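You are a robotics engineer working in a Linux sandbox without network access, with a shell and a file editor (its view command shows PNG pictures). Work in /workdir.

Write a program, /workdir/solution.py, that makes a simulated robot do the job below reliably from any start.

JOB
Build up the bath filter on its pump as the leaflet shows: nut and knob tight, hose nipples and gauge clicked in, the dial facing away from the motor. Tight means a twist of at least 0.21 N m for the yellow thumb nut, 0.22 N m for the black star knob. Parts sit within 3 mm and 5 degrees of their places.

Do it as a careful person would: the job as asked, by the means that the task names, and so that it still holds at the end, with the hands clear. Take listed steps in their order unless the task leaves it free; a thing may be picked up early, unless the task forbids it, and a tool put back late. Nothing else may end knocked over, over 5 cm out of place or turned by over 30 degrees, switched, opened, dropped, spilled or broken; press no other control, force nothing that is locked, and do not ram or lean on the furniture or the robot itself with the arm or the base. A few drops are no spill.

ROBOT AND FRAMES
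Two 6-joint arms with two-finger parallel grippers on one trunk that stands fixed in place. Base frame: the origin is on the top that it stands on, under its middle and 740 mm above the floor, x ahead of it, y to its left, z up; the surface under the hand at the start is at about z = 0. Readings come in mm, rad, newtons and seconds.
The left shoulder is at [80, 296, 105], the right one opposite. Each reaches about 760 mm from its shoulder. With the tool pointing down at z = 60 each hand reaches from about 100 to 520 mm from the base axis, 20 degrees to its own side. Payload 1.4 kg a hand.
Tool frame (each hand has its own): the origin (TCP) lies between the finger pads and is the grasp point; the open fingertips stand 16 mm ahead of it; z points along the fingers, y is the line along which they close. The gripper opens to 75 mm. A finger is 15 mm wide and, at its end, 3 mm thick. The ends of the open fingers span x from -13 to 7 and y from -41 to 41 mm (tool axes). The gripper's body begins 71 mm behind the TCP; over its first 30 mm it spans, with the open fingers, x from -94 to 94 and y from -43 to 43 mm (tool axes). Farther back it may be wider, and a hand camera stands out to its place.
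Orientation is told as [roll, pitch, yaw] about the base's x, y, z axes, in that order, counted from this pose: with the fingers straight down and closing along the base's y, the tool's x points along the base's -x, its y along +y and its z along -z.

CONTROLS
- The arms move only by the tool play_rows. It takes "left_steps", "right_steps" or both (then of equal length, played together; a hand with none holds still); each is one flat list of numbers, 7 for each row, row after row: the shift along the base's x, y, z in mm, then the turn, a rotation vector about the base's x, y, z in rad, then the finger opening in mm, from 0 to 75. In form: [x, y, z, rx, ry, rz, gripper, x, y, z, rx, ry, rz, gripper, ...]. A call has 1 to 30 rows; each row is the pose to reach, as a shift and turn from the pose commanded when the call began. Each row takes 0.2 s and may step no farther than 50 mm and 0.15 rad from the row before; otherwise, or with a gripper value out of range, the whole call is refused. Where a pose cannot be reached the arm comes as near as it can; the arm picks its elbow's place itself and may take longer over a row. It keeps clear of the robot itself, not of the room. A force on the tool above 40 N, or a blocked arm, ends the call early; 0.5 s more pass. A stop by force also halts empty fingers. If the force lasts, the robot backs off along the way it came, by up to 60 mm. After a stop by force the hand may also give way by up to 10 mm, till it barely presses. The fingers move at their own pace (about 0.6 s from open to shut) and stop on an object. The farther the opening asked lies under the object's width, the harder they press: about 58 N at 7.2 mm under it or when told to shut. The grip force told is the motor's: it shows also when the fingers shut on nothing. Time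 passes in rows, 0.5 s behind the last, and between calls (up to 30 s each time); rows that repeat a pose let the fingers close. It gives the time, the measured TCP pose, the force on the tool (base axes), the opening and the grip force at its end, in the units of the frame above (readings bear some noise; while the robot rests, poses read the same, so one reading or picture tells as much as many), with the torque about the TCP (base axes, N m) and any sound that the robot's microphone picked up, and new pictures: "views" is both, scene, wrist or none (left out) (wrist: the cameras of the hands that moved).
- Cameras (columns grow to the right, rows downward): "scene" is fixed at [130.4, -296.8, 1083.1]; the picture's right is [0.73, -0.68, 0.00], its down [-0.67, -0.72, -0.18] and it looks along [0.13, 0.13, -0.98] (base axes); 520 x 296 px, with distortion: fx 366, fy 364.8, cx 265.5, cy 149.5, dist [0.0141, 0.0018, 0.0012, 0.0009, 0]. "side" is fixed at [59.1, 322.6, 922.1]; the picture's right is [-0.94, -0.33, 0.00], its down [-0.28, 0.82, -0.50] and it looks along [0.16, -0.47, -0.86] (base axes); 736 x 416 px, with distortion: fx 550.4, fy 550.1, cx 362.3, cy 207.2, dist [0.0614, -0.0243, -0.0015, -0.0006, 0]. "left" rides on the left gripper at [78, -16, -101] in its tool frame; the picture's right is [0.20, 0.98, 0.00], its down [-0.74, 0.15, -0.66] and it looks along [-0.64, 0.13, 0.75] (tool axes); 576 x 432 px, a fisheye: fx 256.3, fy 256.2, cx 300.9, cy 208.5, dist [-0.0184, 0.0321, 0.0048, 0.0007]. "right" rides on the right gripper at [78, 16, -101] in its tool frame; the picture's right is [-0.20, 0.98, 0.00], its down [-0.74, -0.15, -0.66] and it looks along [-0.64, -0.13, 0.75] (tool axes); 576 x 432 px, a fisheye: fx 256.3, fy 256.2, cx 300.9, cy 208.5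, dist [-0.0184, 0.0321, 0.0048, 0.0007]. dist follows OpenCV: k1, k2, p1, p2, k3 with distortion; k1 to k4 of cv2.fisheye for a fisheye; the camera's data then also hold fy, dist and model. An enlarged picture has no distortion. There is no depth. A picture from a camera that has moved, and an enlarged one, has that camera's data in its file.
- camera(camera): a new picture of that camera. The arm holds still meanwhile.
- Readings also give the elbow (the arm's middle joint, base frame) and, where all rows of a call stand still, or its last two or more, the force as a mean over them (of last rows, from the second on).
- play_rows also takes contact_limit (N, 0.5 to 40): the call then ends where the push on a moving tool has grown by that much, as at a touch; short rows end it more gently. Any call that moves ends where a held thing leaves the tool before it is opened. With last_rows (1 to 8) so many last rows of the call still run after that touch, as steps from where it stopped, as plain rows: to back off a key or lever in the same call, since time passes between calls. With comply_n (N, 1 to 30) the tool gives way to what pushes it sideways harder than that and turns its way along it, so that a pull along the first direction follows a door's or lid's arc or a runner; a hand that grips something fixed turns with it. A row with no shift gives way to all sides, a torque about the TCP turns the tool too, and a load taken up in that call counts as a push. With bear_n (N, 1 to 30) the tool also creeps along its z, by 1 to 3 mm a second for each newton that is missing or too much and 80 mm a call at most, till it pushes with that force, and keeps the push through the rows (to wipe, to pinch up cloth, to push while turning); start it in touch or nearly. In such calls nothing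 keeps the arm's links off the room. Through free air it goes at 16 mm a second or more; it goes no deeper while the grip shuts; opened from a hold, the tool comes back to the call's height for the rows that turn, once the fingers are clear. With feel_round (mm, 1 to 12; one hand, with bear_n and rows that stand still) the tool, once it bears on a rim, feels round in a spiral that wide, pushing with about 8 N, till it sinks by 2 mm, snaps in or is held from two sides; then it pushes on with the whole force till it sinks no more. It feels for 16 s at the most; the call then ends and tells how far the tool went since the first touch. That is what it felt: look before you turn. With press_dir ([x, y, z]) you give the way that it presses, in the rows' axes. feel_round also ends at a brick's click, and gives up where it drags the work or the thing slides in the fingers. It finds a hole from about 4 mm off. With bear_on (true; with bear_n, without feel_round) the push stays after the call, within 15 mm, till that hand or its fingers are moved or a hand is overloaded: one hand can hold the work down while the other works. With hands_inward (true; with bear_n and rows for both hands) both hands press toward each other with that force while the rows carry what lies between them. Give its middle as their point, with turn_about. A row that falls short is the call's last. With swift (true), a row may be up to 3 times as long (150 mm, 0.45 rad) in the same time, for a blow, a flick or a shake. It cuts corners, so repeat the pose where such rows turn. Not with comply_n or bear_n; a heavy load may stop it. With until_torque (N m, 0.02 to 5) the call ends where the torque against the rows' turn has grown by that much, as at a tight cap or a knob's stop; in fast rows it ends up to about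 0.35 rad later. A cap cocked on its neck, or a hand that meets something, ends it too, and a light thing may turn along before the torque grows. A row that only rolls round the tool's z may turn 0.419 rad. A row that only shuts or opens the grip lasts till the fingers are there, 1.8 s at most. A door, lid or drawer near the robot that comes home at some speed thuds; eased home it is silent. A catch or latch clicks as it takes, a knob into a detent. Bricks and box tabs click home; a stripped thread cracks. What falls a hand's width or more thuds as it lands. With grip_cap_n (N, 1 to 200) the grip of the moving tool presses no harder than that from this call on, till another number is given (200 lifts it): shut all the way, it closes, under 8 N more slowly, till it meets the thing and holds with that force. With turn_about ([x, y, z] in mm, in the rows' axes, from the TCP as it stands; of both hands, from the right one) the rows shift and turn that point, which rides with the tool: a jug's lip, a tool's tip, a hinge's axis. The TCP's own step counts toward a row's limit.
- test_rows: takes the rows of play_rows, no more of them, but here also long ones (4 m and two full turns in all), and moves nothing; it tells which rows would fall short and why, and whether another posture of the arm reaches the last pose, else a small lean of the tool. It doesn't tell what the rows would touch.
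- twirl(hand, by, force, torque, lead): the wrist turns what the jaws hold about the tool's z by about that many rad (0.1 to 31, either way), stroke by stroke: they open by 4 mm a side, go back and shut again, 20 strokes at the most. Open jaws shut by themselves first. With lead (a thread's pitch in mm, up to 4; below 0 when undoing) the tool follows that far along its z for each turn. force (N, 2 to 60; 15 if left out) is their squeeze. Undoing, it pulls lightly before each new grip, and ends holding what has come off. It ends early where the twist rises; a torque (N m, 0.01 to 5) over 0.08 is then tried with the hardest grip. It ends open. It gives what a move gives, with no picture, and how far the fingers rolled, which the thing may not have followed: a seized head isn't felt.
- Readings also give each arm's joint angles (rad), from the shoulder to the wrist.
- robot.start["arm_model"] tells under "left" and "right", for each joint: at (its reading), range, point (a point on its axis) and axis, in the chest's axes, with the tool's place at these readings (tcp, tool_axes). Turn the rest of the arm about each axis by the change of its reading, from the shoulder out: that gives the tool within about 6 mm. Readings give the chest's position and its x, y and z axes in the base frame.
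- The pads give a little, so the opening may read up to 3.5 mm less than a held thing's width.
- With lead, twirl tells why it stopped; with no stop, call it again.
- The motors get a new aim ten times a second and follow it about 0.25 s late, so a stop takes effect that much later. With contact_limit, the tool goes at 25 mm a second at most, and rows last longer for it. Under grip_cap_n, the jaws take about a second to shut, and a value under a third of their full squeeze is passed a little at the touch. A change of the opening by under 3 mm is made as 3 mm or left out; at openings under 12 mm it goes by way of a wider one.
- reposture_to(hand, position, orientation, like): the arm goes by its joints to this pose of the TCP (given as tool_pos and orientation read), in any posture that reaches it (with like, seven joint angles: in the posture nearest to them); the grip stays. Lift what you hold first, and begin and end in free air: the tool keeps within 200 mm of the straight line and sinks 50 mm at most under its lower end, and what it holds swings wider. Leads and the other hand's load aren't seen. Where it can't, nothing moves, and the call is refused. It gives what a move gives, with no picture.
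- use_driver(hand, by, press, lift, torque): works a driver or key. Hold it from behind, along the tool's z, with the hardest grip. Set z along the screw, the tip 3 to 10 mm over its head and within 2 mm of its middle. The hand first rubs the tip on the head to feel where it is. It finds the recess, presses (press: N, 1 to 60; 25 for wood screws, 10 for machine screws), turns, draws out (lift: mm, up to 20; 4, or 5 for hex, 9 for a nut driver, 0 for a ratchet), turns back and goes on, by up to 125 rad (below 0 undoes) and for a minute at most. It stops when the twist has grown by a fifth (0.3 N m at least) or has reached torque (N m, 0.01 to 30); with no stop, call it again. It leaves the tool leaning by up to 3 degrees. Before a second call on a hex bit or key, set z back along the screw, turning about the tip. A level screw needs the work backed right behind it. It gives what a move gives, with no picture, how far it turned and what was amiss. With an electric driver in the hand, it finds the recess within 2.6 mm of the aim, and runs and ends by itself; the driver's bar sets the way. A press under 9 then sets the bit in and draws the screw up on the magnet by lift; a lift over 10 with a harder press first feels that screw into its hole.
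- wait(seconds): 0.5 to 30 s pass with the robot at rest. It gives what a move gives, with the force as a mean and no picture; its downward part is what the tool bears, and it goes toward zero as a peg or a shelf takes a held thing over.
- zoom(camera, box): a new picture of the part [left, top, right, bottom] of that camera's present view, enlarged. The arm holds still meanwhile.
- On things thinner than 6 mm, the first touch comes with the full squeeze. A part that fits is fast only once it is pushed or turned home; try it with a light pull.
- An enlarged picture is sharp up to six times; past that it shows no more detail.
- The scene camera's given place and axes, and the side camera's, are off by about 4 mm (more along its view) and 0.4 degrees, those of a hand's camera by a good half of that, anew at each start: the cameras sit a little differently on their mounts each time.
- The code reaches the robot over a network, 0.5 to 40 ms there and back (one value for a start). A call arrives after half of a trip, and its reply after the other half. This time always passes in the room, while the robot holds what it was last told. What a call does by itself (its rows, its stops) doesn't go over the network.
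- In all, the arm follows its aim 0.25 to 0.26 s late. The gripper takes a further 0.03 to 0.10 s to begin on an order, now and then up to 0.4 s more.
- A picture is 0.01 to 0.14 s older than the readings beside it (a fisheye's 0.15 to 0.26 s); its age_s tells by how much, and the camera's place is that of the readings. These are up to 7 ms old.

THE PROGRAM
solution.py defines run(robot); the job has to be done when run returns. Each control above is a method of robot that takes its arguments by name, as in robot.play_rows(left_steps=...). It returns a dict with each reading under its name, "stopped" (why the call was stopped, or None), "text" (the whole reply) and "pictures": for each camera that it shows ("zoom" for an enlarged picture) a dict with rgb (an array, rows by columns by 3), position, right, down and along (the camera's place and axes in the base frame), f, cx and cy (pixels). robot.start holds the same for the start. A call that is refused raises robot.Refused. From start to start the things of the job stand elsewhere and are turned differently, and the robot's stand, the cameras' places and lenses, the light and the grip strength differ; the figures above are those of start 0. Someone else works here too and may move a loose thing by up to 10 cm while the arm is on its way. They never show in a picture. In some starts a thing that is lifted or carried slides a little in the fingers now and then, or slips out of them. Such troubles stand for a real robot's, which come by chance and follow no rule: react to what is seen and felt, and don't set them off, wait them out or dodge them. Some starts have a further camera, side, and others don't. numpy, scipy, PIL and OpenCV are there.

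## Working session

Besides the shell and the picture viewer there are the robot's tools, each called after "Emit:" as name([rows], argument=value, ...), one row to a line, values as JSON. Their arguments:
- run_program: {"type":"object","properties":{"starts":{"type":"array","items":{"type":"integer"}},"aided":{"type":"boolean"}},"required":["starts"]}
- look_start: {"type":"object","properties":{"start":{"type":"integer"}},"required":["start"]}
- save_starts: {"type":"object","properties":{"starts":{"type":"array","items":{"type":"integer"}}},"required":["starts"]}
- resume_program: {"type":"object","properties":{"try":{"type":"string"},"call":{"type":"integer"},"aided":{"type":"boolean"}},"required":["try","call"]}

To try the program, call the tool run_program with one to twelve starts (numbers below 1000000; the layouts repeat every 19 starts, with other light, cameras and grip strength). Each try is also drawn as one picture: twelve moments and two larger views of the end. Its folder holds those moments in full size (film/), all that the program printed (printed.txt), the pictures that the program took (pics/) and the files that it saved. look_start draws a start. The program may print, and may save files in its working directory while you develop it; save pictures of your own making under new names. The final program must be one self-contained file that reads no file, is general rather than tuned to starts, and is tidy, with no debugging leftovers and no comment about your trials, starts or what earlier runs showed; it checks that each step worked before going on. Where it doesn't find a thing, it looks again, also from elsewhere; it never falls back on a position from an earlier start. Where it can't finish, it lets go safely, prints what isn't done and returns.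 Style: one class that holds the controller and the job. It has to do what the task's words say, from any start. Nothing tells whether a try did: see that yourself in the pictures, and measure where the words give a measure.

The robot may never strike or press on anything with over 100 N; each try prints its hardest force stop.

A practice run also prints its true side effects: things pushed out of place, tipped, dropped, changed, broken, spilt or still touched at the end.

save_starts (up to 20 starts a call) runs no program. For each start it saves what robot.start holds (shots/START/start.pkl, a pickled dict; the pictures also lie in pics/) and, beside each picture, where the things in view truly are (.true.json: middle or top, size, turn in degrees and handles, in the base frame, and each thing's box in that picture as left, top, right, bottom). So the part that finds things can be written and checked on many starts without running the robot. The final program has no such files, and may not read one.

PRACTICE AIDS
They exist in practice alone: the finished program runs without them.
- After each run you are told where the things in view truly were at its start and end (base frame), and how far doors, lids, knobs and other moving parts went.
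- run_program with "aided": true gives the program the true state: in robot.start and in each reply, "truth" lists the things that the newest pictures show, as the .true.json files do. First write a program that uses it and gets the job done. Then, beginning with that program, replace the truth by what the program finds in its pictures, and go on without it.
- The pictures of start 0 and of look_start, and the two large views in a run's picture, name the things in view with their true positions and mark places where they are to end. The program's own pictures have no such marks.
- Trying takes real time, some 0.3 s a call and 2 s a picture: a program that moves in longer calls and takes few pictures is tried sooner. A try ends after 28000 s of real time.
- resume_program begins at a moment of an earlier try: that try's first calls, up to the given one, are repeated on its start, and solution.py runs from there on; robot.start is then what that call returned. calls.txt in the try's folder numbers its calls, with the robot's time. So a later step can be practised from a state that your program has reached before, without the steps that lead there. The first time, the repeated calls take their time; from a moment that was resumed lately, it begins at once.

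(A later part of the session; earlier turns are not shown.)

```bash
cd /workdir; cat dev/p3_shapes.py dev/p4_kinds.py dev/p4b_find.py
```

```text
# The parts stand upright as they are fitted, with the foot at the origin.

PLUG = piece([(0, 3.7), (1.4, 5.05), (15.4, 5.05)])
SHAPES = {
    "disc": [piece(bevelled(0, 8.05, 23, 0.55), bore=bevelled(0, 8.05, 6.47, -0.85))],
    "nut": [piece(bevelled(0, 13.9, 15.8, 0.55), bore=bevelled(0, 13.9, 6.35, -0.85))],
    "sleeve": [piece([(0, 29.6), (80, 29.6)], bore=[(0, 27), (80, 27)], clear=True)],
    "lid": [piece([(0, 23), (6, 26)]), piece([(5.95, 29.5), (13, 29.5), (14, 28.45)], bore=[(14, 5.05)])],
    "knob": [piece([(0, 8.9), (17.3, 8.9)]), piece([(17.3, 16.93), (27, 16.93), (28.2, 16.05)], lobes=6, depth=1.47)],
    "nipple": [PLUG, piece([(15.4, 9.7), (29.4, 9.7)]), piece([(29.4, 4.6), (34, 4.6)]),
               piece([(34, 6.1), (41, 4.8)]), piece([(41, 6.1), (48, 4.8)]), piece([(48, 6.1), (54, 4.6)])],
    "gauge": [PLUG, piece([(15.4, 7.6), (28, 7.6)]),
              piece([(0, 20), (20, 20)], pose((-10, 0, 46.9), rotation([0, np.pi / 2, 0])))],
}

# The pump's frame has its origin under the rod, x toward the motor and y toward the two rings.

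DECK = 50.0
ROD = [piece([(56, 6), (104, 6)]), piece([(104, 5.9), (119, 5.9)]), piece([(119, 5), (121.5, 5)]),
       piece([(121.5, 3.8), (138, 3.8)]), piece([(138, 3.9), (152.5, 3.9)])]
ROD_TOP = 152.5
PORTS = {"red nipple": (21, 60), "blue nipple": (-21, 60), "gauge": (0, -61.9)}
DECK_CORNERS = [(-42.9, -85.8, DECK), (42.9, -85.8, DECK), (42.9, 82, DECK), (-42.9, 82, DECK)]
DECK_EDGES = np.vstack([ring((*port, DECK), 5.07, 20) for port in PORTS.values()]
                       + [ring((side, 60, DECK + 0.15), 12.8, 40) for side in (-21, 21)]
                       + [line(DECK_CORNERS[k - 1], DECK_CORNERS[k], 30) for k in range(4)])


# The hand, in its tool frame

def finger_corners(side, opening):
    """The tip, the outer near edge, the inner near edge's end and the inner far edge."""
    corners = np.array([(7, -0.1, 16), (7, 2.85, 16), (7, 7.65, -10.9), (7, 19.85, -40), (7, 2.6, -40),
                        (-4.8, -0.1, 16), (-36.1, 1.15, -20)])
    return (corners + (0, opening / 2, 0)) * (1, side, 1)


def finger_edges(opening):
    spans = ((0, 1, 3), (1, 2, 20), (2, 3, 14), (5, 0, 8), (5, 6, 20))
    return np.vstack([line(*finger_corners(side, opening)[[a, b]], count)
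                      for side in (-1, 1) for a, b, count in spans])


def hand_hulls(opening):
    """Convex solids that together hide what the hand hides."""
    hulls = [np.array([(x, y, z) for x in (-94, 8) for y in (-60, 0, 60) for z in (-58, -90)])]
    for side in (-1, 1):
        corners = finger_corners(side, opening)
        base = (np.array([(7, 2, -60), (7, 26, -60), (-94, 2, -56), (-94, 20, -56)]) + (0, opening / 2, 0))
        hulls += [corners[[0, 1, 2, 4, 5, 6]], np.vstack([corners[[2, 3, 4, 6]], base * (1, side, 1)])]
    return hulls


def hand_probes(opening, camera):
    """Balls (x, y, z, radius) that fill the hand. The fingertips may come nearer to things."""
    probes = []
    for z, far, thick, radius in ((16, -4.8, 2.9, -5), (8, -12, 4.3, -5), (0, -19, 5.7, -4.5), (-10, -27, 7.5, -4.5),
                                  (-22, -38, 12, -4), (-36, -55, 18, -3.5), (-52, -92, 23, -2)):
        for x in np.linspace(far, 7, int(2 + (7 - far) / 11)):
            probes += [(x, side * (opening / 2 + y), z, radius) for side in (-1, 1) for y in (0, thick)]
    probes += [(x, y, -79, 7) for x in np.linspace(-86, 0, 9) for y in np.linspace(-36, 36, 7)]
    probes += [(-44, 0, -115, 32), (-44, 0, -170, 38), (*(camera + (7, 0, -8)), 18)]
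    probes += [(*point, 9) for point in np.linspace((-10, 0, -123), camera + (0, 0, -12), 7)]
    return np.array(probes, float)


def link_probes(points):
    """Balls that fill the upper arm, the forearm and the wrist, from the joints' points."""
    spans = ((1, 2, 6, 48), (2, 3, 6, 45), (3, 4, 2, 42))
    return np.vstack([np.c_[np.linspace(points[a], points[b], count + 1)[1:], np.full(count, radius)]
                      for a, b, count, radius in spans])


def shape_probes(kind):
    points = np.vstack(hull_points(SHAPES[kind]))
    return np.c_[points, np.full(len(points), -6.0)]


# Solids that the arms keep clear of: boxes whose upright edges may be rounded

def block(frame, low, high, rounding=0.0):
    low, high = np.array(low, float), np.array(high, float)
    return invert(frame @ pose((low + high) / 2)), (high - low) / 2, rounding


def post(frame, radius, low, high):
    return block(frame, (-radius, -radius, low), (radius, radius, high), radius)


def shape_solids(kind, frame, margin=0.0):
    pieces = SHAPES[kind][:2] + [piece([(29, 6), (54, 6)])] if kind == "nipple" else SHAPES[kind]
    return [post(frame @ part.frame, part.profile[:, 1].max() + part.depth + margin,
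                 part.profile[0, 0] - margin, part.profile[-1, 0] + margin) for part in pieces]


def solid_corners(solid):
    frame, half, rounding = solid
    rim = ring(UP * 0, rounding, 16)[:, :3]
    return carry(invert(frame), np.vstack([(rim + np.sign(rim + 1e-9 * ring(UP * 0, 1, 16)[:, :3]) * (half - rounding))
                                           * (1, 1, 0) + UP * side * half for side in (-1, 1)]))


def packed(solids):
    return tuple(np.array(column) for column in zip(*solids))


def gaps(solids, probes):
    """The least gap between the balls and each of the packed solids."""
    frames, halves, roundings = solids
    local = np.abs(frames[:, :3, :3] @ probes[:, :3].T + frames[:, :3, 3:]) - halves[..., None]
    x, y, z = local[:, 0] + roundings[:, None], local[:, 1] + roundings[:, None], local[:, 2]
    side = np.hypot(np.maximum(x, 0), np.maximum(y, 0)) + np.minimum(np.maximum(x, y), 0) - roundings[:, None]
    gap = np.hypot(np.maximum(side, 0), np.maximum(z, 0)) + np.minimum(np.maximum(side, z), 0)
    return (gap - probes[:, 3]).min(1)


def pump_solids(pump):
    motor = pump @ pose((0, 0, 30), rotation([0, np.pi / 2, 0]))
    return [block(pump, (-43, -86, -9), (43, 82, DECK)), post(motor, 29.5, 43, 120),
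            block(pump, (-12, -104, -9), (12, 100, 8)), post(pump, 26, 0, 56),
            post(pump, 6, 0, 121), post(pump, 4, 0, ROD_TOP)]


BENCH = [(-480, -600, 0), (400, -600, 0), (400, 640, 0), (-480, 640, 0)]


def bench_solids(pump):
    """The bench, the walls behind and beside it and what stands at the next work place."""
    return [block(np.eye(4), (-2000, -2000, -500), (2000, 2000, 0)),
            block(pump, (400, -2000, -500), (900, 2000, 2000)), block(pump, (-2000, 638, -500), (2000, 900, 2000)),
            block(pump, (-90, -385, -9), (80, -325, 26)), block(pump, (-90, -900, -9), (95, -465, 45)),
            block(pump, (160, -1000, -9), (400, -500, 275))]


def stand_solids(feet):
    solids = [post(np.eye(4), 54, -9, 110), post(np.eye(4), 30, 0, 260)]
    for foot in feet.values():
        solids += [block(pose(foot), (-37, -102, -9), (37, 102, 10)), post(pose(foot), 55, 0, 150)]
    return solids


def leaflet_solids(frame):
    """Its frame stands on the middle of the sheet's lower edge, with x pointing behind the sheet."""
    return [block(frame @ pose(axes=rotation([0, LEAFLET_LEAN, 0])), (-2, -213, -20), (40, 213, 310)),
            block(frame, (150, -213, -9), (195, 213, 268))]


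LEAFLET_LEAN = 29 * DEG


# By kind of part. Height is counted as it lies on the bench, and so is where the fingertips hold it.

FITTINGS = ("nipple", "gauge")
MIDDLE = {"disc": 4, "nut": 7, "sleeve": 40, "lid": 7, "knob": 20, "nipple": 27, "gauge": 33.4}
SIZE = {"disc": 26, "nut": 19, "sleeve": 52, "lid": 33, "knob": 25, "nipple": 29, "gauge": 38}
HEIGHT = {"disc": 8, "nut": 14, "sleeve": 80, "lid": 14, "knob": 29, "nipple": 19.4, "gauge": 20}
HOLD = {"disc": 1.2, "nut": 3, "sleeve": 45, "lid": 5.5, "knob": 14, "nipple": 1.8, "gauge": 2.5}
HIGH_HOLD = {"disc": 2.5, "nut": 7, "sleeve": 62, "lid": 7, "knob": 20}
BREADTH = {"disc": 46, "nut": 31, "sleeve": 59, "lid": 59, "knob": 34}
SQUEEZE = {"disc": 25, "nut": 25, "sleeve": 20, "lid": 25, "knob": 25, "nipple": 40, "gauge": 40}
SUPPORT = dict.fromkeys(SIZE, 0.35)
PITCH = {"nut": 1.55, "knob": 1.25}
# How far over its seat a part is let go, or comes to rest before it is screwed or pushed home
LOOSE = {"disc": 1.5, "nut": 9.7, "sleeve": 0.5, "lid": 1.5, "knob": 7.6, "nipple": 6, "gauge": 6}
OPEN = 75.0
TURNS = np.arange(0, 360, 10) * DEG
FINE_TURNS = np.arange(0, 360, 4) * DEG


def resting(kind, x, y, yaw=0.0):
    """The pose of a part on the bench. A fitting lies with its plug toward the heading `yaw`."""
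    if kind in FITTINGS:
        lying = pose(axes=rotation(UP * np.pi) @ rotation([0, np.pi / 2, 0])) @ pose(-UP * MIDDLE[kind])
        return flat_pose(x, y, HEIGHT[kind] / 2, yaw) @ lying
    return flat_pose(x, y, 0, yaw)


def middle(part):
    return carry(part.pose, UP * MIDDLE[part.kind])


def apart(part, other):
    return np.linalg.norm((middle(part) - middle(other))[:2])


def levelled(part):
    """The pose of a part on the bench without the tilt that a fit leaves, and a round one unturned."""
    frame = resting(part.kind, 0, 0, bearing(-part.pose[:3, 2]) if part.kind in FITTINGS else 0)
    return shifted(frame, middle(part) - carry(frame, UP * MIDDLE[part.kind]))


def holding(frame, grip, turn, rise=0.0):
    """The tool's pose that holds a part over a place, turned about the vertical."""
    return shifted(swung(frame @ invert(grip), frame[:3, 3], UP * turn), UP * rise)


def entry(step):
    """How far over its seat a part is just clear of the rod or of its port."""
    return (DECK if step.kind in FITTINGS else ROD_TOP) + 4 - step.seat[2]


def hover(kind):
    """How far over its grasp the hand stops to look at a part."""
    return HEIGHT[kind] - HOLD[kind] + 25


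def pinch(point, tips, yaw, lean):
    """The tool's pose that grips across a vertical line through the point, with the fingertips at a height."""
    axes = tool_axes(yaw, lean)
    lowest = max(7 * np.sin(lean), -4.8 * np.sin(lean)) + 16 * np.cos(lean)
    return pose(np.r_[(point - axes @ (1 + 4 * lean, 0, 16))[:2], tips + lowest], axes)


def grasp(kind, lean, width, at=0.0, turn=0, tilt=0, tips=None, spare=12):
    """A way to hold a part that rests on the bench: `grip` is the part's pose in the tool's frame.

    The fingers close on the part's axis `at` that far from its foot. Angles are in degrees.
    """
    frame, gape = resting(kind, 0, 0), min(width + spare, OPEN)
    point, roll = carry(frame, UP * at), heading(turn * DEG) * tilt * DEG
    tool = swung(pinch(point, tips or HOLD[kind], turn * DEG, lean * DEG), point, roll)
    lowest = min(carry(tool, finger_corners(side, gape))[:, 2].min() for side in (-1, 1))
    tool = shifted(tool, rotation(roll) @ UP * max(1.2 - lowest, 0) / np.cos(tilt * DEG))
    return SimpleNamespace(grip=invert(tool) @ frame, at=at, width=width, gape=gape, lean=lean)


# Grasps in which a part can be fitted, plain ones to carry it across the bench, and some for tight or far places

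FITTING_LEANS = {"disc": (15, 23, 31), "nut": (15, 23, 31), "sleeve": (30, 38), "lid": (18, 26, 34),
                 "knob": (20, 28, 36)}
TO_FIT = {kind: [grasp(kind, lean, BREADTH[kind]) for lean in leans] for kind, leans in FITTING_LEANS.items()}
TO_FIT["nipple"] = [grasp("nipple", lean, 11, 41) for lean in (32, 40)]
TO_FIT["gauge"] = [grasp("gauge", lean, 40, 46.9) for lean in (30, 38)]

PLAIN_LEANS = (-15, 0, 15, 30, 38, 45)
TO_CARRY = {kind: [grasp(kind, lean, width) for lean in PLAIN_LEANS] for kind, width in BREADTH.items()}
TO_CARRY["nipple"] = [grasp("nipple", lean, 19, 22.4, turn) for lean in PLAIN_LEANS for turn in (0, 180)]
TO_CARRY["gauge"] = [grasp("gauge", lean, 40, 46.9, turn) for lean in PLAIN_LEANS
                     for turn in (0, -22, 22, 180, 158, 202)]

ALL_LEANS = (-30, -20, -10, 0, 10, 20, 30, 38, 45)
TO_FREE = {kind: [grasp(kind, lean, width, tips=HIGH_HOLD[kind], spare=7) for lean in ALL_LEANS]
           for kind, width in BREADTH.items()}
TO_FREE["nipple"] = [grasp("nipple", lean, width, at, turn, tilt, spare=8)
                     for width, at, turn, low, high in ((19, 22.4, 0, -30, 45), (19, 22.4, 180, -30, 45),
                                                        (11, 44, 0, 10, 45), (11, 44, 180, -30, 20),
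                                                        (10, 6, 0, -30, 10), (10, 6, 180, 30, 45))
                     for lean in ALL_LEANS if low <= lean <= high
                     for tilt in ((0, -12, 12) if width > 15 else (0, -15, 15, -28, 28))]
TO_FREE["gauge"] = ([grasp("gauge", lean, 40, 46.9, turn + more, tilt, tips, 8)
                     for lean, tilt, tips in [(lean, 0, 10) for lean in ALL_LEANS + (50,)] + [(54, -14, 3), (54, 14, 3)]
                     for turn in (0, 180) for more in (0, -18, 18, -35, 35, -50, 50)]
                    + [grasp("gauge", lean, 10, 9, turn, tilt, spare=9) for turn, low, high in ((0, -30, 30), (180, 10, 45))
                       for lean in ALL_LEANS if low <= lean <= high for tilt in (0, -20, 20)])

# To screw, turn or push a part that stands in its place: its width there, the fingertips' height, the lean,
# and the tool's yaws from the way the part faces where not any will do. A gauge is taken by its faces or its rim.

TO_TURN = {"nut": [(31, 3, lean, None) for lean in (15, 23, 31)],
           "knob": [(34, 14, lean, None) for lean in (15, 22, 30)],
           "nipple": [(11, 40, lean, None) for lean in (10, 0, 20, 30)],
           "gauge": [(width, tips, lean, yaws) for width, tips, yaws in ((20, 53, (90, 270)), (40, 43, (0, 180)))
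                     for lean in (10, 0, -10, 20, 30)]}


def leaflet_step(name, kind, tint, *seat):
    return SimpleNamespace(name=name, kind=kind, tint=tint, seat=np.array(seat, float))


# The leaflet's steps, each with the place of the part's foot in the pump's frame

STEPS = [leaflet_step("first blue grid", "disc", "blue", 0, 0, 56),
         leaflet_step("white disc", "disc", "light", 0, 0, 64),
         leaflet_step("second blue grid", "disc", "blue", 0, 0, 72),
         leaflet_step("carbon disc", "disc", "dark", 0, 0, 80),
         leaflet_step("third blue grid", "disc", "blue", 0, 0, 88),
         leaflet_step("steel plate", "disc", "light", 0, 0, 96),
         leaflet_step("thumb nut", "nut", "yellow", 0, 0, 104),
         leaflet_step("sleeve", "sleeve", "clear", 0, 0, DECK),
         leaflet_step("lid", "lid", "light", 0, 0, 124),
         leaflet_step("star knob", "knob", "dark", 0, 0, 138),
         leaflet_step("gauge", "gauge", "dark", *PORTS["gauge"], DECK - 15.4),
         leaflet_step("blue nipple", "nipple", "blue", *PORTS["blue nipple"], DECK - 15.4),
         leaflet_step("red nipple", "nipple", "red", *PORTS["red nipple"], DECK - 15.4)]


# Finding things in a view straight down

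def colour_maps(view):
    """How well each pixel has each of the parts' colours, judged against the bench's own colour."""
    near = project(view.lens, view.camera, [(x, y, 0) for x in range(60, 480, 12) for y in range(-480, 400, 12)])
    near = near[within(view.hidden, near) & (sample(view.hidden, near) == 0)]
    seen = sample(view.tones, near)
    view.bench = np.median(seen[seen[:, 1] >= np.percentile(seen[:, 1], 40)], 0)
    light, warm, green = np.moveaxis(view.tones - view.bench, -1, 0).astype(np.float32)

    def over(value, soft):
        return np.clip(0.5 + value / soft, 0, 1)

    grey = over(-warm - 0.12, 0.12) * over(warm + 0.62, 0.15)
    return {"red": over(-green - 0.17, 0.15), "yellow": over(green - 0.1, 0.1), "blue": over(-warm - 0.68, 0.3),
            "light": grey * over(light + 0.12, 0.2), "dark": grey * over(0.1 - light, 0.2), "clear": 1 + 0 * light}


def edge_maps(view):
    """The doubled direction of the edge at each pixel, as two maps that fade where there is none."""
    dy, dx = np.gradient(view.tones, axis=(0, 1))
    xx, xy, yy = (dx * dx).sum(2), (dx * dy).sum(2), (dy * dy).sum(2)
    weight = (view.hidden == 0) / (xx + yy + 0.02 ** 2)
    return np.float32((xx - yy) * weight), np.float32(2 * xy * weight)


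def gathered(view, image, points, weights):
    """At each pixel, the weighted mean of an image over points that are laid round it."""
    eye = view.camera[:3, 3]
    offsets = points[:, :2] * (1, -1) * view.lens["f"] / (eye[2] - points[:, 2:3])
    half = int(np.abs(offsets).max()) + 3
    kernel = np.zeros((2 * half + 1,) * 2, np.float32)
    np.add.at(kernel, tuple(np.round(offsets[:, ::-1] + half).astype(int).T), weights / len(points))
    return cv2.filter2D(np.float32(image), -1, kernel, borderType=cv2.BORDER_CONSTANT)


def edge_score(view, maps, edges):
    doubled = -2 * np.arctan2(edges[:, 4], edges[:, 3]) + np.pi
    return gathered(view, maps[0], edges, np.cos(doubled)) + gathered(view, maps[1], edges, np.sin(doubled))


def find_pump(view):
    """The pump's pose from its two rings and its deck's edges, or None."""
    colours = colour_maps(view)
    decal = np.vstack([ring(UP * DECK, radius, 24) for radius in (8, 11, 2.5, 16)])
    scores = (gathered(view, colours[name], decal, np.repeat([2, 2, -1, -3], 24)) for name in ("red", "blue"))
    reds, blues = ([unproject(view, pixel, DECK) for pixel in peaks(score, 0.35, 8)] for score in scores)
    guesses = [flat_pose(*(red + blue)[:2] / 2, 0, bearing(red - blue)) @ pose((0, -60, 0))
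               for red in reds for blue in blues if abs(np.linalg.norm(red - blue) - 42) < 6]
    fits = [fit(view, lambda eye: DECK_EDGES, guess, np.diag([4, 4, 0.1, 1e-3, 1e-3, 0.07]) ** 2, reach=7)
            for guess in guesses]
    best = max(fits, key=lambda each: each.support, default=None)
    return flat_pose(*best.pose[:2, 3], 0, bearing(best.pose[:3, 0])) if best and best.support > 0.45 else None


def find_leaflet(view, pump):
    """The leaflet's pose from the lower edge of its sheet, which stands behind the pump, or None."""
    paper = np.clip((view.tones[..., 0] - view.bench[0] - 0.25) / 0.15, -1, 1) * (view.hidden == 0)
    bands = ((line((4, -208, 0), (4, 208, 0), 100), 1), (line((-5, -208, 0), (-5, 208, 0), 100), -1),
             (line((4, 214, 0), (4, 270, 0), 25), -1), (line((4, -214, 0), (4, -270, 0), 25), -1))
    points, weights = np.vstack([band for band, _ in bands]), np.hstack([[sign] * len(band) for band, sign in bands])
    window = np.zeros_like(view.hidden)
    corners = carry(pump, [(110, -250, 0), (290, -250, 0), (290, 250, 0), (110, 250, 0)])
    cv2.fillConvexPoly(window, project(view.lens, view.camera, corners).astype(np.int32), 1)
    best, frame = 0.3, None
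    for yaw in bearing(pump[:3, 0]) + np.arange(-20, 20.1, 1.25) * DEG:
        score = gathered(view, paper, carry(flat_pose(0, 0, 0, yaw), points[:, :3]), weights) * window
        if score.max() > best:
            best = score.max()
            frame = flat_pose(*unproject(view, np.unravel_index(score.argmax(), score.shape)[::-1], 0), yaw)
    return frame


def lying_pose(view, colour, kind, place):
    """How well and in which pose a fitting's outline (a gauge's stem) fits the colour round a place."""
    along = np.arange(2, 53, 2.5)
    wall = np.interp(along, (15, 16, 29, 30), (5, 9.7, 9.7, 5.4))
    rows = [(0 * along, side * (wall + more), along, weight + 0 * along)
            for side in (-1, 1) for more, weight in ((-2.5, 2), (2.5, -2))]
    marks = np.vstack([np.transpose(row) for row in rows] + [[(0, y, z, -4) for y in (-3, 0, 3) for z in (-3, 57)]])
    span = np.arange(-6, 7.0)
    if kind == "gauge":
        marks, span = np.array([(0, y, z, 1) for y in (-3, 3) for z in range(3, 24, 2)], float), np.zeros(1)
    shifts = np.stack(np.meshgrid(span, span), -1).reshape(-1, 2)
    frames = [resting(kind, *(place + heading(yaw) * (ANCHOR[kind] - MIDDLE[kind]))[:2], yaw)
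              for yaw in np.arange(0, 360, 5) * DEG]
    scores = np.array([sample(colour, shifts[:, None] + project(view.lens, view.camera, carry(frame, marks[:, :3])))
                       @ marks[:, 3] / len(marks) for frame in frames])
    turn, shift = np.unravel_index(ndimage.gaussian_filter1d(scores, 1.5, 0, mode="wrap").argmax(), scores.shape)
    return scores[turn, shift], shifted(frames[turn], np.r_[shifts[shift] * (1, -1), 0] * PLAN_STEP)


def sleeve_pose(view, pixel):
    """How well and where the sleeve fits a ring that is either its top or its foot."""
    spread = np.diag([4, 4, 0.1, 1e-3, 1e-3, 1e-3]) ** 2
    found = max((fit(view, lambda eye: outline(SHAPES["sleeve"], eye), resting("sleeve", *unproject(view, pixel, height)[:2]),
                     spread) for height in (0, HEIGHT["sleeve"])), key=lambda each: each.support)
    return found.support, found.pose


def find_parts(view, barred):
    """Things on the bench that look like parts, the likeliest first; none with its middle on a barred pixel."""
    colours, maps, found = colour_maps(view), edge_maps(view), []
    for kind, (rims, radii, tints) in FACES.items():
        top = HEIGHT[kind] * (0.6 if kind == "nipple" else 1)
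        face = np.vstack([ring(UP * top, radius, 16)[:, :3] for radius in radii])
        edges = [ring(UP * top, radius, int(4 * radius)) for radius in rims]
        shape = edge_score(view, maps, np.vstack(edges)) if edges else 1.0
        for tint in tints:
            scores = shape * gathered(view, colours[tint], face, 1) * (barred == 0)
            for pixel in peaks(scores + 1e-3 * cv2.blur(scores, (9, 9)), 0.3, 8, 8):
                place, score = unproject(view, pixel, top) * (1, 1, 0), scores[pixel[1], pixel[0]]
                frame = pose(place)
                if kind in FITTINGS:
                    match, frame = lying_pose(view, colours["yellow" if kind == "gauge" else tint], kind, place)
                    score *= 1.2 * match
                elif kind == "sleeve":
                    match, frame = sleeve_pose(view, pixel)
                    score = (score + match) / 2
                tone = np.median(sample(view.tones, project(view.lens, view.camera, face + place)), 0) - view.bench
                found.append(SimpleNamespace(kind=kind, tint=tint, pose=frame, pixel=pixel, tone=tone, score=score,
                                             fitted=False))
    kept = []
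    for each in sorted(found, key=lambda each: -each.score):
        if all(np.linalg.norm(each.pixel - other.pixel) > 16 and apart(each, other) > 20 for other in kept):
            kept.append(each)
    return kept


# Seen from above: the radii of a part's round edges, those at which its colour shows, and its colours

FACES = {"disc": ((22.8, 6.8), (11, 18), ("blue", "light", "dark")), "nut": ((15.6, 6.6), (9, 13), ("yellow",)),
         "lid": ((29, 5), (12, 23), ("light",)), "knob": ((17,), (3, 11), ("dark",)),
         "sleeve": ((26.3, 30.3), (10,), ("clear",)), "nipple": ((), (3, 7), ("red", "blue")),
         "gauge": ((20,), (3, 13), ("dark",))}
ANCHOR = {"nipple": 22.4, "gauge": 46.9}
```

```bash
cd /workdir; cat dev/p5_builder.py
```

```text
CLEAR = 5.5
TIGHT = 25.0
RESTING = (-0.9, 2.1, 1.2, 0.0, 0.0)
LOOK_NOISE = np.diag([0.7, 0.7, 0.7, 0.0025, 0.0025, 0.0025]) ** 2


class Builder:
    """Controls the two arms and does the job."""

    def __init__(self, robot):
        self.robot = robot
        self.state = {key: value for key, value in robot.start.items() if key != "pictures"}
        self.lens = {name: {key: value for key, value in picture.items() if key != "rgb"} | {
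            "size": picture["rgb"].shape[1::-1]} for name, picture in robot.start["pictures"].items()}
        self.foot = {hand: np.r_[robot.start["arm_model"][hand]["point"][0][:2], 0.0] for hand in HANDS}
        self.base = {hand: pose(self.foot[hand]) for hand in HANDS}
        self.mount = {hand: invert(self.reading(hand)) @ camera_pose(self.lens[hand]) for hand in HANDS}
        self.aimed = {hand: self.reading(hand) for hand in HANDS}
        self.opening = dict.fromkeys(HANDS, OPEN)
        self.load = dict.fromkeys(HANDS)
        # Unknowns of each arm (nine of its joints, six of its camera, five of its base), then three of the pump.
        own = [0.022] * 6 + [0.0012, 0.002, 0.006] + [2.2] * 3 + [0.005] * 3 + [6, 4, 1.5, 0.006, 0.009]
        shared = [0] * 15 + [0, 0, 1.5, 0.006, 0.02]
        self.errors = np.zeros(43)
        self.doubt = np.diag(np.square(own + own + [12, 9, 0.03]))
        self.doubt[:40, :40] += np.kron(np.ones((2, 2)), np.diag(np.square(shared)))
        self.pump = None
        self.leaflet = None
        self.scene_error = np.eye(4)
        self.parts = []
        self.refuted = []
        self.steps = list(STEPS)
        self.calibrated = set()
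        self.clicked = False

    # Where the arms truly are

    def reading(self, hand):
        axes = Rotation.from_euler("xyz", self.state[hand + "_orientation"]).as_matrix()
        return pose(self.state[hand + "_tool_pos"], axes @ np.diag([-1.0, 1.0, -1.0]))

    @staticmethod
    def unknowns(hand):
        return 20 * HANDS.index(hand) + np.arange(20)

    def joint_error(self, hand, joints):
        return joint_errors(joints) @ self.errors[self.unknowns(hand)[:9]]

    def joints(self, hand):
        read = inverse(pose(self.foot[hand]), self.reading(hand))
        return read + self.joint_error(hand, read)

    def tool(self, hand):
        return forward(self.base[hand], self.joints(hand))[0]

    def as_read(self, hand, tool):
        joints = inverse(self.base[hand], tool)
        if joints is None:
            raise RuntimeError("a pose is out of reach")
        read = joints - self.joint_error(hand, joints)
        return forward(pose(self.foot[hand]), joints - self.joint_error(hand, read))[0]

    def eye(self, hand):
        """The hand's camera in its tool frame."""
        return nudged(self.mount[hand], self.errors[self.unknowns(hand)[9:15]])

    def camera(self, hand):
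        return self.tool(hand) @ self.eye(hand)

    def width(self, hand):
        return self.state[hand + "_grip_width"]

    # Moving

    def call(self, control, **arguments):
        reply = getattr(self.robot, control)(**arguments)
        self.state.update({key: value for key, value in reply.items() if key != "pictures"})
        self.clicked |= any(sound in (reply.get("heard") or "") for sound in ("snap", "click"))
        return reply

    def play(self, hand, poses, opening=None, pace=45.0, spin=0.14, still=0, **options):
        """Goes through the poses in straight lines. Gives why it was stopped, or None."""
        if opening is not None:
            self.opening[hand] = float(np.clip(opening, 0, OPEN))
        # Each move ends a little off at random, so only half of a small miss is counted.
        start, rows = self.reading(hand), []
        miss = step_between(start, self.aimed[hand])
        if size(miss) < 2.6:
            start = nudged(start, miss / 2)
        targets = [self.as_read(hand, tool) for tool in poses]
        targets += targets[-1:] * still
        self.aimed[hand] = targets[-1]
        while targets:
            last = rows[-1] if rows else np.zeros(6)
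            step = step_between(start, targets[0]) - last
            count = int(np.ceil(max(np.linalg.norm(step[:3]) / pace, np.linalg.norm(step[3:]) / spin, 0.5)))
            rows.append(last + step / count)
            if count == 1:
                targets.pop(0)
            if not targets or len(rows) == 30 or np.linalg.norm(rows[-1][3:]) > 2.6:
                steps = np.c_[rows, np.full(len(rows), self.opening[hand])].ravel().tolist()
                stopped = self.call("play_rows", **{hand + "_steps": steps}, **options)["stopped"]
                if stopped:
                    self.aimed[hand] = self.reading(hand)
                    return stopped
                start, rows = nudged(start, rows[-1]), []
        return None

    def settle(self, hand, tool, tolerance=1.3, tries=3, **options):
        """Goes straight to a pose and takes out what the soft joints leave."""
        for _ in range(tries):
            stopped = self.play(hand, [tool], still=2, **options)
            if stopped or size(step_between(self.tool(hand), tool)) < tolerance:
                break
        return stopped

    def grip(self, hand, opening, **options):
        rows = 2 + int(abs(opening - self.width(hand)) / 25) + 4 * (opening < self.width(hand))
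        return self.play(hand, [self.tool(hand)], opening, still=rows, **options)

    # Keeping clear

    def solids(self, hand, but=None, folded=False):
        """All that this hand has to keep clear of, with the other arm as it is or folded."""
        solids = stand_solids(self.foot)
        if self.pump is not None:
            solids += bench_solids(self.pump) + pump_solids(self.pump)
        if self.leaflet is not None:
            solids += leaflet_solids(self.leaflet)
        for part in self.parts:
            if part is not but and not any(part is load for load in self.load.values()):
                solids += shape_solids(part.kind, part.pose, 0 if part.fitted else 3)
        other = HANDS[hand == "left"]
        tool, points, _ = forward(self.base[other], np.r_[0, RESTING] if folded else self.joints(other))
        balls = np.vstack([link_probes(points), np.c_[carry(tool, [(-10, 0, -15), (-44, 0, -90), (60, 0, -110)]),
                                                     [55, 75, 45]]])
        return packed(solids + [post(pose(ball[:3]), ball[3], -ball[3], ball[3]) for ball in balls])

    def probes(self, hand, opening, kind=None, grip=None):
        probes = hand_probes(opening, self.mount[hand][:3, 3])
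        if kind is None:
            return probes
        load = shape_probes(kind)
        return np.vstack([probes, np.c_[carry(grip, load[:, :3]), load[:, 3]]])

    def clearances(self, hand, joints, probes, solids):
        """The gaps between the arm and each solid, and last between its hand and its own upper arm."""
        tool, points, _ = forward(self.base[hand], joints)
        balls = np.c_[carry(tool, probes[:, :3]), probes[:, 3]]
        links = link_probes(points)
        own = np.linalg.norm(balls[:, None, :3] - links[:4, :3], axis=2) - balls[:, 3:] - links[:4, 3]
        return np.r_[gaps(solids, np.vstack([balls, links[3:]])), own.min()]

    def crowding(self, hand, tools, probes, solids):
        """How near a run of poses comes to things; infinite where it touches one."""
        cost = 0.0
        for tool in tools:
            clear = self.clearances(hand, inverse(self.base[hand], tool), probes, solids)
            if clear.min() < CLEAR - 2.5:
                return np.inf
            cost = max(cost, (np.maximum(22 - clear, 0) ** 2).sum() / 100 + TIGHT * (clear.min() < CLEAR))
        return cost

    def strain(self, hand, tool):
        """What speaks against the posture for a pose; infinite where it is out of reach."""
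        joints = inverse(self.base[hand], tool)
        room = -1 if joints is None else joint_room(joints - self.errors[self.unknowns(hand)[:6]])
        if room < 0.02:
            return np.inf
        return ((max(0.3 - room, 0) / 0.12) ** 2 + TIGHT * (room < 0.06) + (max(joints[2] - 2.55, 0) / 0.3) ** 2
                + (max(0.9 - joints[2], 0) / 0.15) ** 2 + 0.4 * joints[5] ** 2)

    def easiest(self, hand, runs, probes, solids, extra=0.0):
        """The cost and the number of the easiest of several runs of poses."""
        strains = np.array([max(self.strain(hand, tool) for tool in run) for run in runs]) + extra
        best = (np.inf, 0)
        for k in np.argsort(strains):
            if strains[k] < best[0]:
                best = min(best, (strains[k] + self.crowding(hand, runs[k], probes, solids), k))
        return best

    def lifts(self, hand, joints, scatter):
        """Raised postures near the given one, and so many more that are scattered round it."""
        tool = forward(self.base[hand], joints)[0]
        away = tool[:3, 3] - self.foot[hand]
        yaw, reach = bearing(tool[:3, 1]) - np.pi / 2, np.hypot(*away[:2])
        lean = np.arctan2(tool[:3, 2] @ heading(yaw), -tool[2, 2])
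        poses = [shifted(tool, UP * rise) for rise in (40, 90, 150)]
        poses += [pose(tool[:3, 3] + UP * rise, tool_axes(yaw, lean + more))
                  for rise, more in ((90, 0.35), (170, 0.6))]
        poses += [pose(self.foot[hand] + heading(bearing(away)) * np.clip(reach, 250, far) + UP * height,
                       tool_axes(bearing(away), tilt * DEG))
                  for far, height, tilt in ((400, 215, 30), (270, 215, 30), (400, 290, 50), (280, 330, 55))]
        postures = [inverse(self.base[hand], each) for each in poses]
        postures += [joints - (0, back, back, 0, 0, 0) for back in (0.12, 0.3)]
        postures += list(joints + np.random.default_rng(0).normal(0, 0.35, (scatter, 6)))
        return [np.clip(each, *(JOINT_RANGE + (0.09, -0.09)).T) for each in postures if each is not None]

    def route(self, hand, goal, probes, solids, margin, scatter):
        """Joint angles along a way to the goal that keeps the margin, or None."""
        start = self.joints(hand)
        nodes = [start, goal] + [node for end in (start, goal) for node in self.lifts(hand, end, scatter)
                                 if self.clearances(hand, node, probes, solids).min() > margin]
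        places = np.array([forward(self.base[hand], node)[0][:3, 3] for node in nodes])
        ends = [self.clearances(hand, node, probes, solids) for node in nodes[:2]]
        lengths = 1.5 + np.maximum(np.abs(np.array(nodes)[:, None] - nodes).max(2) / 0.12,
                                   np.linalg.norm(places[:, None] - places, axis=2) / 40)
        known = {}

        def passable(a, b):
            for joints in np.linspace(nodes[a], nodes[b], int(2.5 * lengths[a, b])):
                from_ends = np.linalg.norm(forward(self.base[hand], joints)[0][:3, 3] - places[:2], axis=1)
                wanted = np.minimum(margin, np.minimum(*(end - 2 + margin * way / 120
                                                         for end, way in zip(ends, from_ends))))
                if (self.clearances(hand, joints, probes, solids) < wanted).any():
                    return False
            return True

        while True:
            total, before = dijkstra(lengths, indices=0, return_predecessors=True)
            if not np.isfinite(total[1]):
                return None
            way = [1]
            while way[0]:
                way.insert(0, before[way[0]])
            for a, b in zip(way, way[1:]):
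                if not known.setdefault((a, b), (a, b) in known or passable(a, b)):
                    lengths[a, b] = lengths[b, a] = np.inf
                    break
            else:
                return np.vstack([np.linspace(nodes[a], nodes[b], int(lengths[a, b]) + 1)[1:]
                                  for a, b in zip(way, way[1:])])

    def travel(self, hand, tool, opening=None):
        """Takes the hand to a pose in free air, round what is in the way."""
        load = self.load[hand]
        widest = max(self.width(hand), opening or 0)
        probes = self.probes(hand, widest, *((load.kind, load.grip) if load else ()))
        goal = inverse(self.base[hand], tool)
        if goal is None:
            raise RuntimeError("a pose is out of reach")
        ways = (self.route(hand, goal, probes, self.solids(hand), margin, scatter)
                for margin, scatter in ((24, 0), (15, 0), (15, 60), (8, 0), (8, 150)))
        way = next((way for way in ways if way is not None), None)
        if way is None:
            raise RuntimeError(f"there is no clear way for the {hand} arm")
        stopped = self.play(hand, [forward(self.base[hand], joints)[0] for joints in way], opening, still=3)
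        miss = step_between(self.tool(hand), tool)
        if stopped or np.linalg.norm(miss[:3]) > 25 or np.linalg.norm(miss[3:]) > 0.15:
            raise RuntimeError(f"the {hand} arm was held up: {stopped or 'it fell short'}")
        if np.linalg.norm(miss[:3]) > 3:
            self.settle(hand, tool, 3, 2)

    def holds(self, hand):
        return abs(self.width(hand) - self.load[hand].width) < 5

    # Looking

    def look(self, hand, centre, radius):
        """An enlarged picture of a ball of space, with what the hand hides marked."""
        lens, camera = self.lens[hand], self.camera(hand)
        pixel = project(lens, camera, centre)[0]
        half = max(lens["f"] * np.arctan2(radius, np.linalg.norm(centre - camera[:3, 3])), 40)
        half = min(half, lens["size"][1] / 2)
        pixel = np.clip(pixel, half, np.array(lens["size"]) - half)
        picture = self.call("zoom", camera=hand, box=np.r_[pixel - half, pixel + half].tolist())["pictures"]["zoom"]
        view = make_view(picture, self.camera(hand) @ invert(self.reading(hand) @ self.mount[hand])
                         @ camera_pose(picture))
        view.hand, view.tool, view.eye = hand, self.tool(hand), self.camera(hand)
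        return view

    def hide(self, view, but=None):
        """Marks what the hand, its load and the nearer parts hide of the thing `but`."""
        view.hidden[:] = 0
        cover(view, [carry(view.tool, hull) for hull in hand_hulls(self.width(view.hand))])
        for part in self.parts:
            frame = view.tool @ part.grip if part is self.load[view.hand] else part.pose
            if part is not but and part.kind != "sleeve":
                if but is None and (part.fitted or part is self.load[view.hand]) or (
                        but is not None and frame[2, 3] > (but.pose[2, 3] + 5)):
                    cover(view, [carry(frame, hull) for hull in hull_points(SHAPES[part.kind])])

    def slopes(self, hand, point):
        """How a thing at this point seems to move with each unknown of the arm that looks at it."""
        joints = self.joints(hand)
        slopes = np.zeros((6, len(self.errors)))
        slopes[:, self.unknowns(hand)] = -np.c_[
            jacobian(self.base[hand], joints, point) @ joint_errors(joints),
            lever(point - self.camera(hand)[:3, 3]) @ both(self.tool(hand)[:3, :3]),
            lever(point - self.foot[hand])[:, :5]]
        return slopes

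    def learn(self, slopes, spread, found):
        """Takes a fit into the unknowns (a Kalman update)."""
        gain = self.doubt @ slopes.T @ np.linalg.inv(spread)
        self.errors += gain @ found.step
        self.doubt -= gain @ (spread - found.spread) @ gain.T
        for hand in HANDS:
            self.base[hand] = nudged(pose(self.foot[hand]), np.r_[self.errors[self.unknowns(hand)[15:]], 0])
        if self.pump is not None:
            x, y, turn = self.errors[-3:]
            change = shifted(swung(np.eye(4), self.pump[:3, 3], UP * turn), (x, y, 0))
            self.pump, self.scene_error, self.errors[-3:] = change @ self.pump, change @ self.scene_error, 0
            self.leaflet = None if self.leaflet is None else change @ self.leaflet
            for part in self.parts:
                part.pose = change @ part.pose

    def see_fingers(self, hand):
        """Finds how the camera sits on the hand, from the open fingers."""
        for _ in range(2):
            view = self.look(hand, carry(self.tool(hand), (0, 0, -5)), 62)
            view.camera = invert(view.tool) @ view.camera
            slopes = np.zeros((6, len(self.errors)))
            slopes[:, self.unknowns(hand)[9:15]] = -lever(-self.eye(hand)[:3, 3])
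            spread = slopes @ self.doubt @ slopes.T + np.diag([0.3] * 3 + [0.004] * 3) ** 2
            found = fit(view, lambda eye: finger_edges(self.width(hand)), np.eye(4), spread, search=7)
            if found.support > 0.45 and found.surprise < 5:
                self.learn(slopes, spread, found)
                return True
        return False

    def pump_edges(self, eye):
        edges = DECK_EDGES
        rays = edges[:, None, :3] + unit(eye - edges[:, :3])[:, None] * np.arange(3, 200, 3.0)[:, None]
        tower = [piece([(DECK, 7.5), (ROD_TOP + 2, 7.5)])]
        if any(part.fitted and part.kind == "sleeve" for part in self.parts):
            tower = [piece([(DECK, 31), (134, 31)])]
        return edges[~inside(tower, rays).any(1)]

    def see_pump(self, hand):
        """The pump's pose as this hand sees it from where it is, or None."""
        view = self.look(hand, carry(self.pump, (0, 0, DECK)), 115)
        self.hide(view)
        slopes = self.slopes(hand, self.pump[:3, 3])
        slopes[[0, 1, 5], [-3, -2, -1]] = 1
        spread = slopes @ self.doubt @ slopes.T + LOOK_NOISE
        doubt = np.sqrt(np.trace(spread[:3, :3]))
        found = fit(view, self.pump_edges, self.pump, spread, search=4 + 2 * doubt, reach=min(2 + doubt / 3, 6))
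        if found.support < 0.5 or found.count < 50 or found.surprise > 9:
            return None
        self.learn(slopes, spread, found)
        return self.camera(hand) @ invert(view.eye) @ found.pose

    def see_loose(self, hand, part, doubt):
        """Finds a part on the bench near where it is thought to be."""
        kind = part.kind
        centre = middle(part)
        slopes = self.slopes(hand, part.pose[:3, 3])
        spread = slopes @ self.doubt @ slopes.T + LOOK_NOISE
        search = 2 * doubt + 2 * np.sqrt(np.trace(spread[:3, :3]))
        view = self.look(hand, centre, SIZE[kind] + search)
        self.hide(view, part)
        turning = lever(part.pose[:3, 3] - centre)[:, 5]
        spread += np.diag([doubt, doubt, 0, 0, 0, 0]) ** 2 * 4 + np.outer(turning, turning) * 0.15 ** 2
        if kind in FITTINGS:
            rolling = np.r_[0, 0, 0, part.pose[:3, 2]] * (0.02 if kind == "gauge" else 0.001)
            spread += np.outer(rolling, rolling)
        turns = {"knob": (0, 15, 30, 45), "nipple": (0, -12, 12), "gauge": (0, -12, 12)}.get(kind, (0,))
        fits = [fit(view, lambda eye: outline(SHAPES[kind], eye), swung(part.pose, centre, UP * turn * DEG),
                    spread, search) for turn in (turns if doubt > 3 else turns[:1])]
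        found = max(fits, key=lambda each: each.support)
        if found.support < SUPPORT[kind] or found.surprise > 6:
            return False
        self.learn(slopes, spread, found)
        part.pose = self.camera(hand) @ invert(view.eye) @ found.pose
        return True

    def see_load(self, hand):
        """Finds how the part sits in the fingers: about as it was taken, unless it has plainly slid."""
        part = self.load[hand]
        part.pose = self.tool(hand) @ part.grip
        view = self.look(hand, middle(part), SIZE[part.kind] + 10)
        self.hide(view, part)
        view.camera = invert(view.tool) @ view.camera
        pads = lever(part.taken[:3, 3] - (2, 0, 10))
        still, slid = (fit(view, lambda eye: outline(SHAPES[part.kind], eye), part.taken,
                           pads @ np.diag([slide, 0.4, slide, 0.006, pivot, 0.006]) ** 2 @ pads.T, search=search)
                       for slide, pivot, search in ((0.7, 0.015, 2.5), (4.0, 0.15, 12)))
        found = slid if slid.support > still.support + 0.1 else still
        if found.support < SUPPORT[part.kind] or found.surprise > 6:
            return False
        part.grip = found.pose
        if found is slid:
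            part.taken = found.pose
        return True

    def see_seat(self, hand, step):
        """The place of a step's part as this hand sees it from where it is."""
        pump = self.see_pump(hand)
        return (self.pump if pump is None else pump) @ pose(step.seat)

    def see_standing(self, hand, part, seat, rises):
        """How far over its seat a part that was let go stands, or None where it isn't seen there."""
        facing = bearing(part.pose[:3, 0])
        part.pose = flat_pose(*seat[:3, 3] + UP * rises[0], facing)
        view = self.look(hand, middle(part), SIZE[part.kind] + 14)
        self.hide(view, part)
        turns = {"knob": (0, 20, 40), "gauge": (0, -10, 10)}.get(part.kind, (0,))
        spread = np.diag([0.7, 0.7, 1.5, 0.012, 0.012, 0.15 if len(turns) > 1 else 0.001]) ** 2
        guesses = [flat_pose(*seat[:3, 3] + UP * rise, facing + turn * DEG) for rise in rises for turn in turns]
        found = max((fit(view, lambda eye: outline(SHAPES[part.kind], eye), guess, spread, search=2)
                     for guess in guesses), key=lambda each: each.support)
        if found.support < SUPPORT[part.kind]:
            return None
        part.pose = found.pose
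        return found.pose[2, 3] - seat[2, 3]
```

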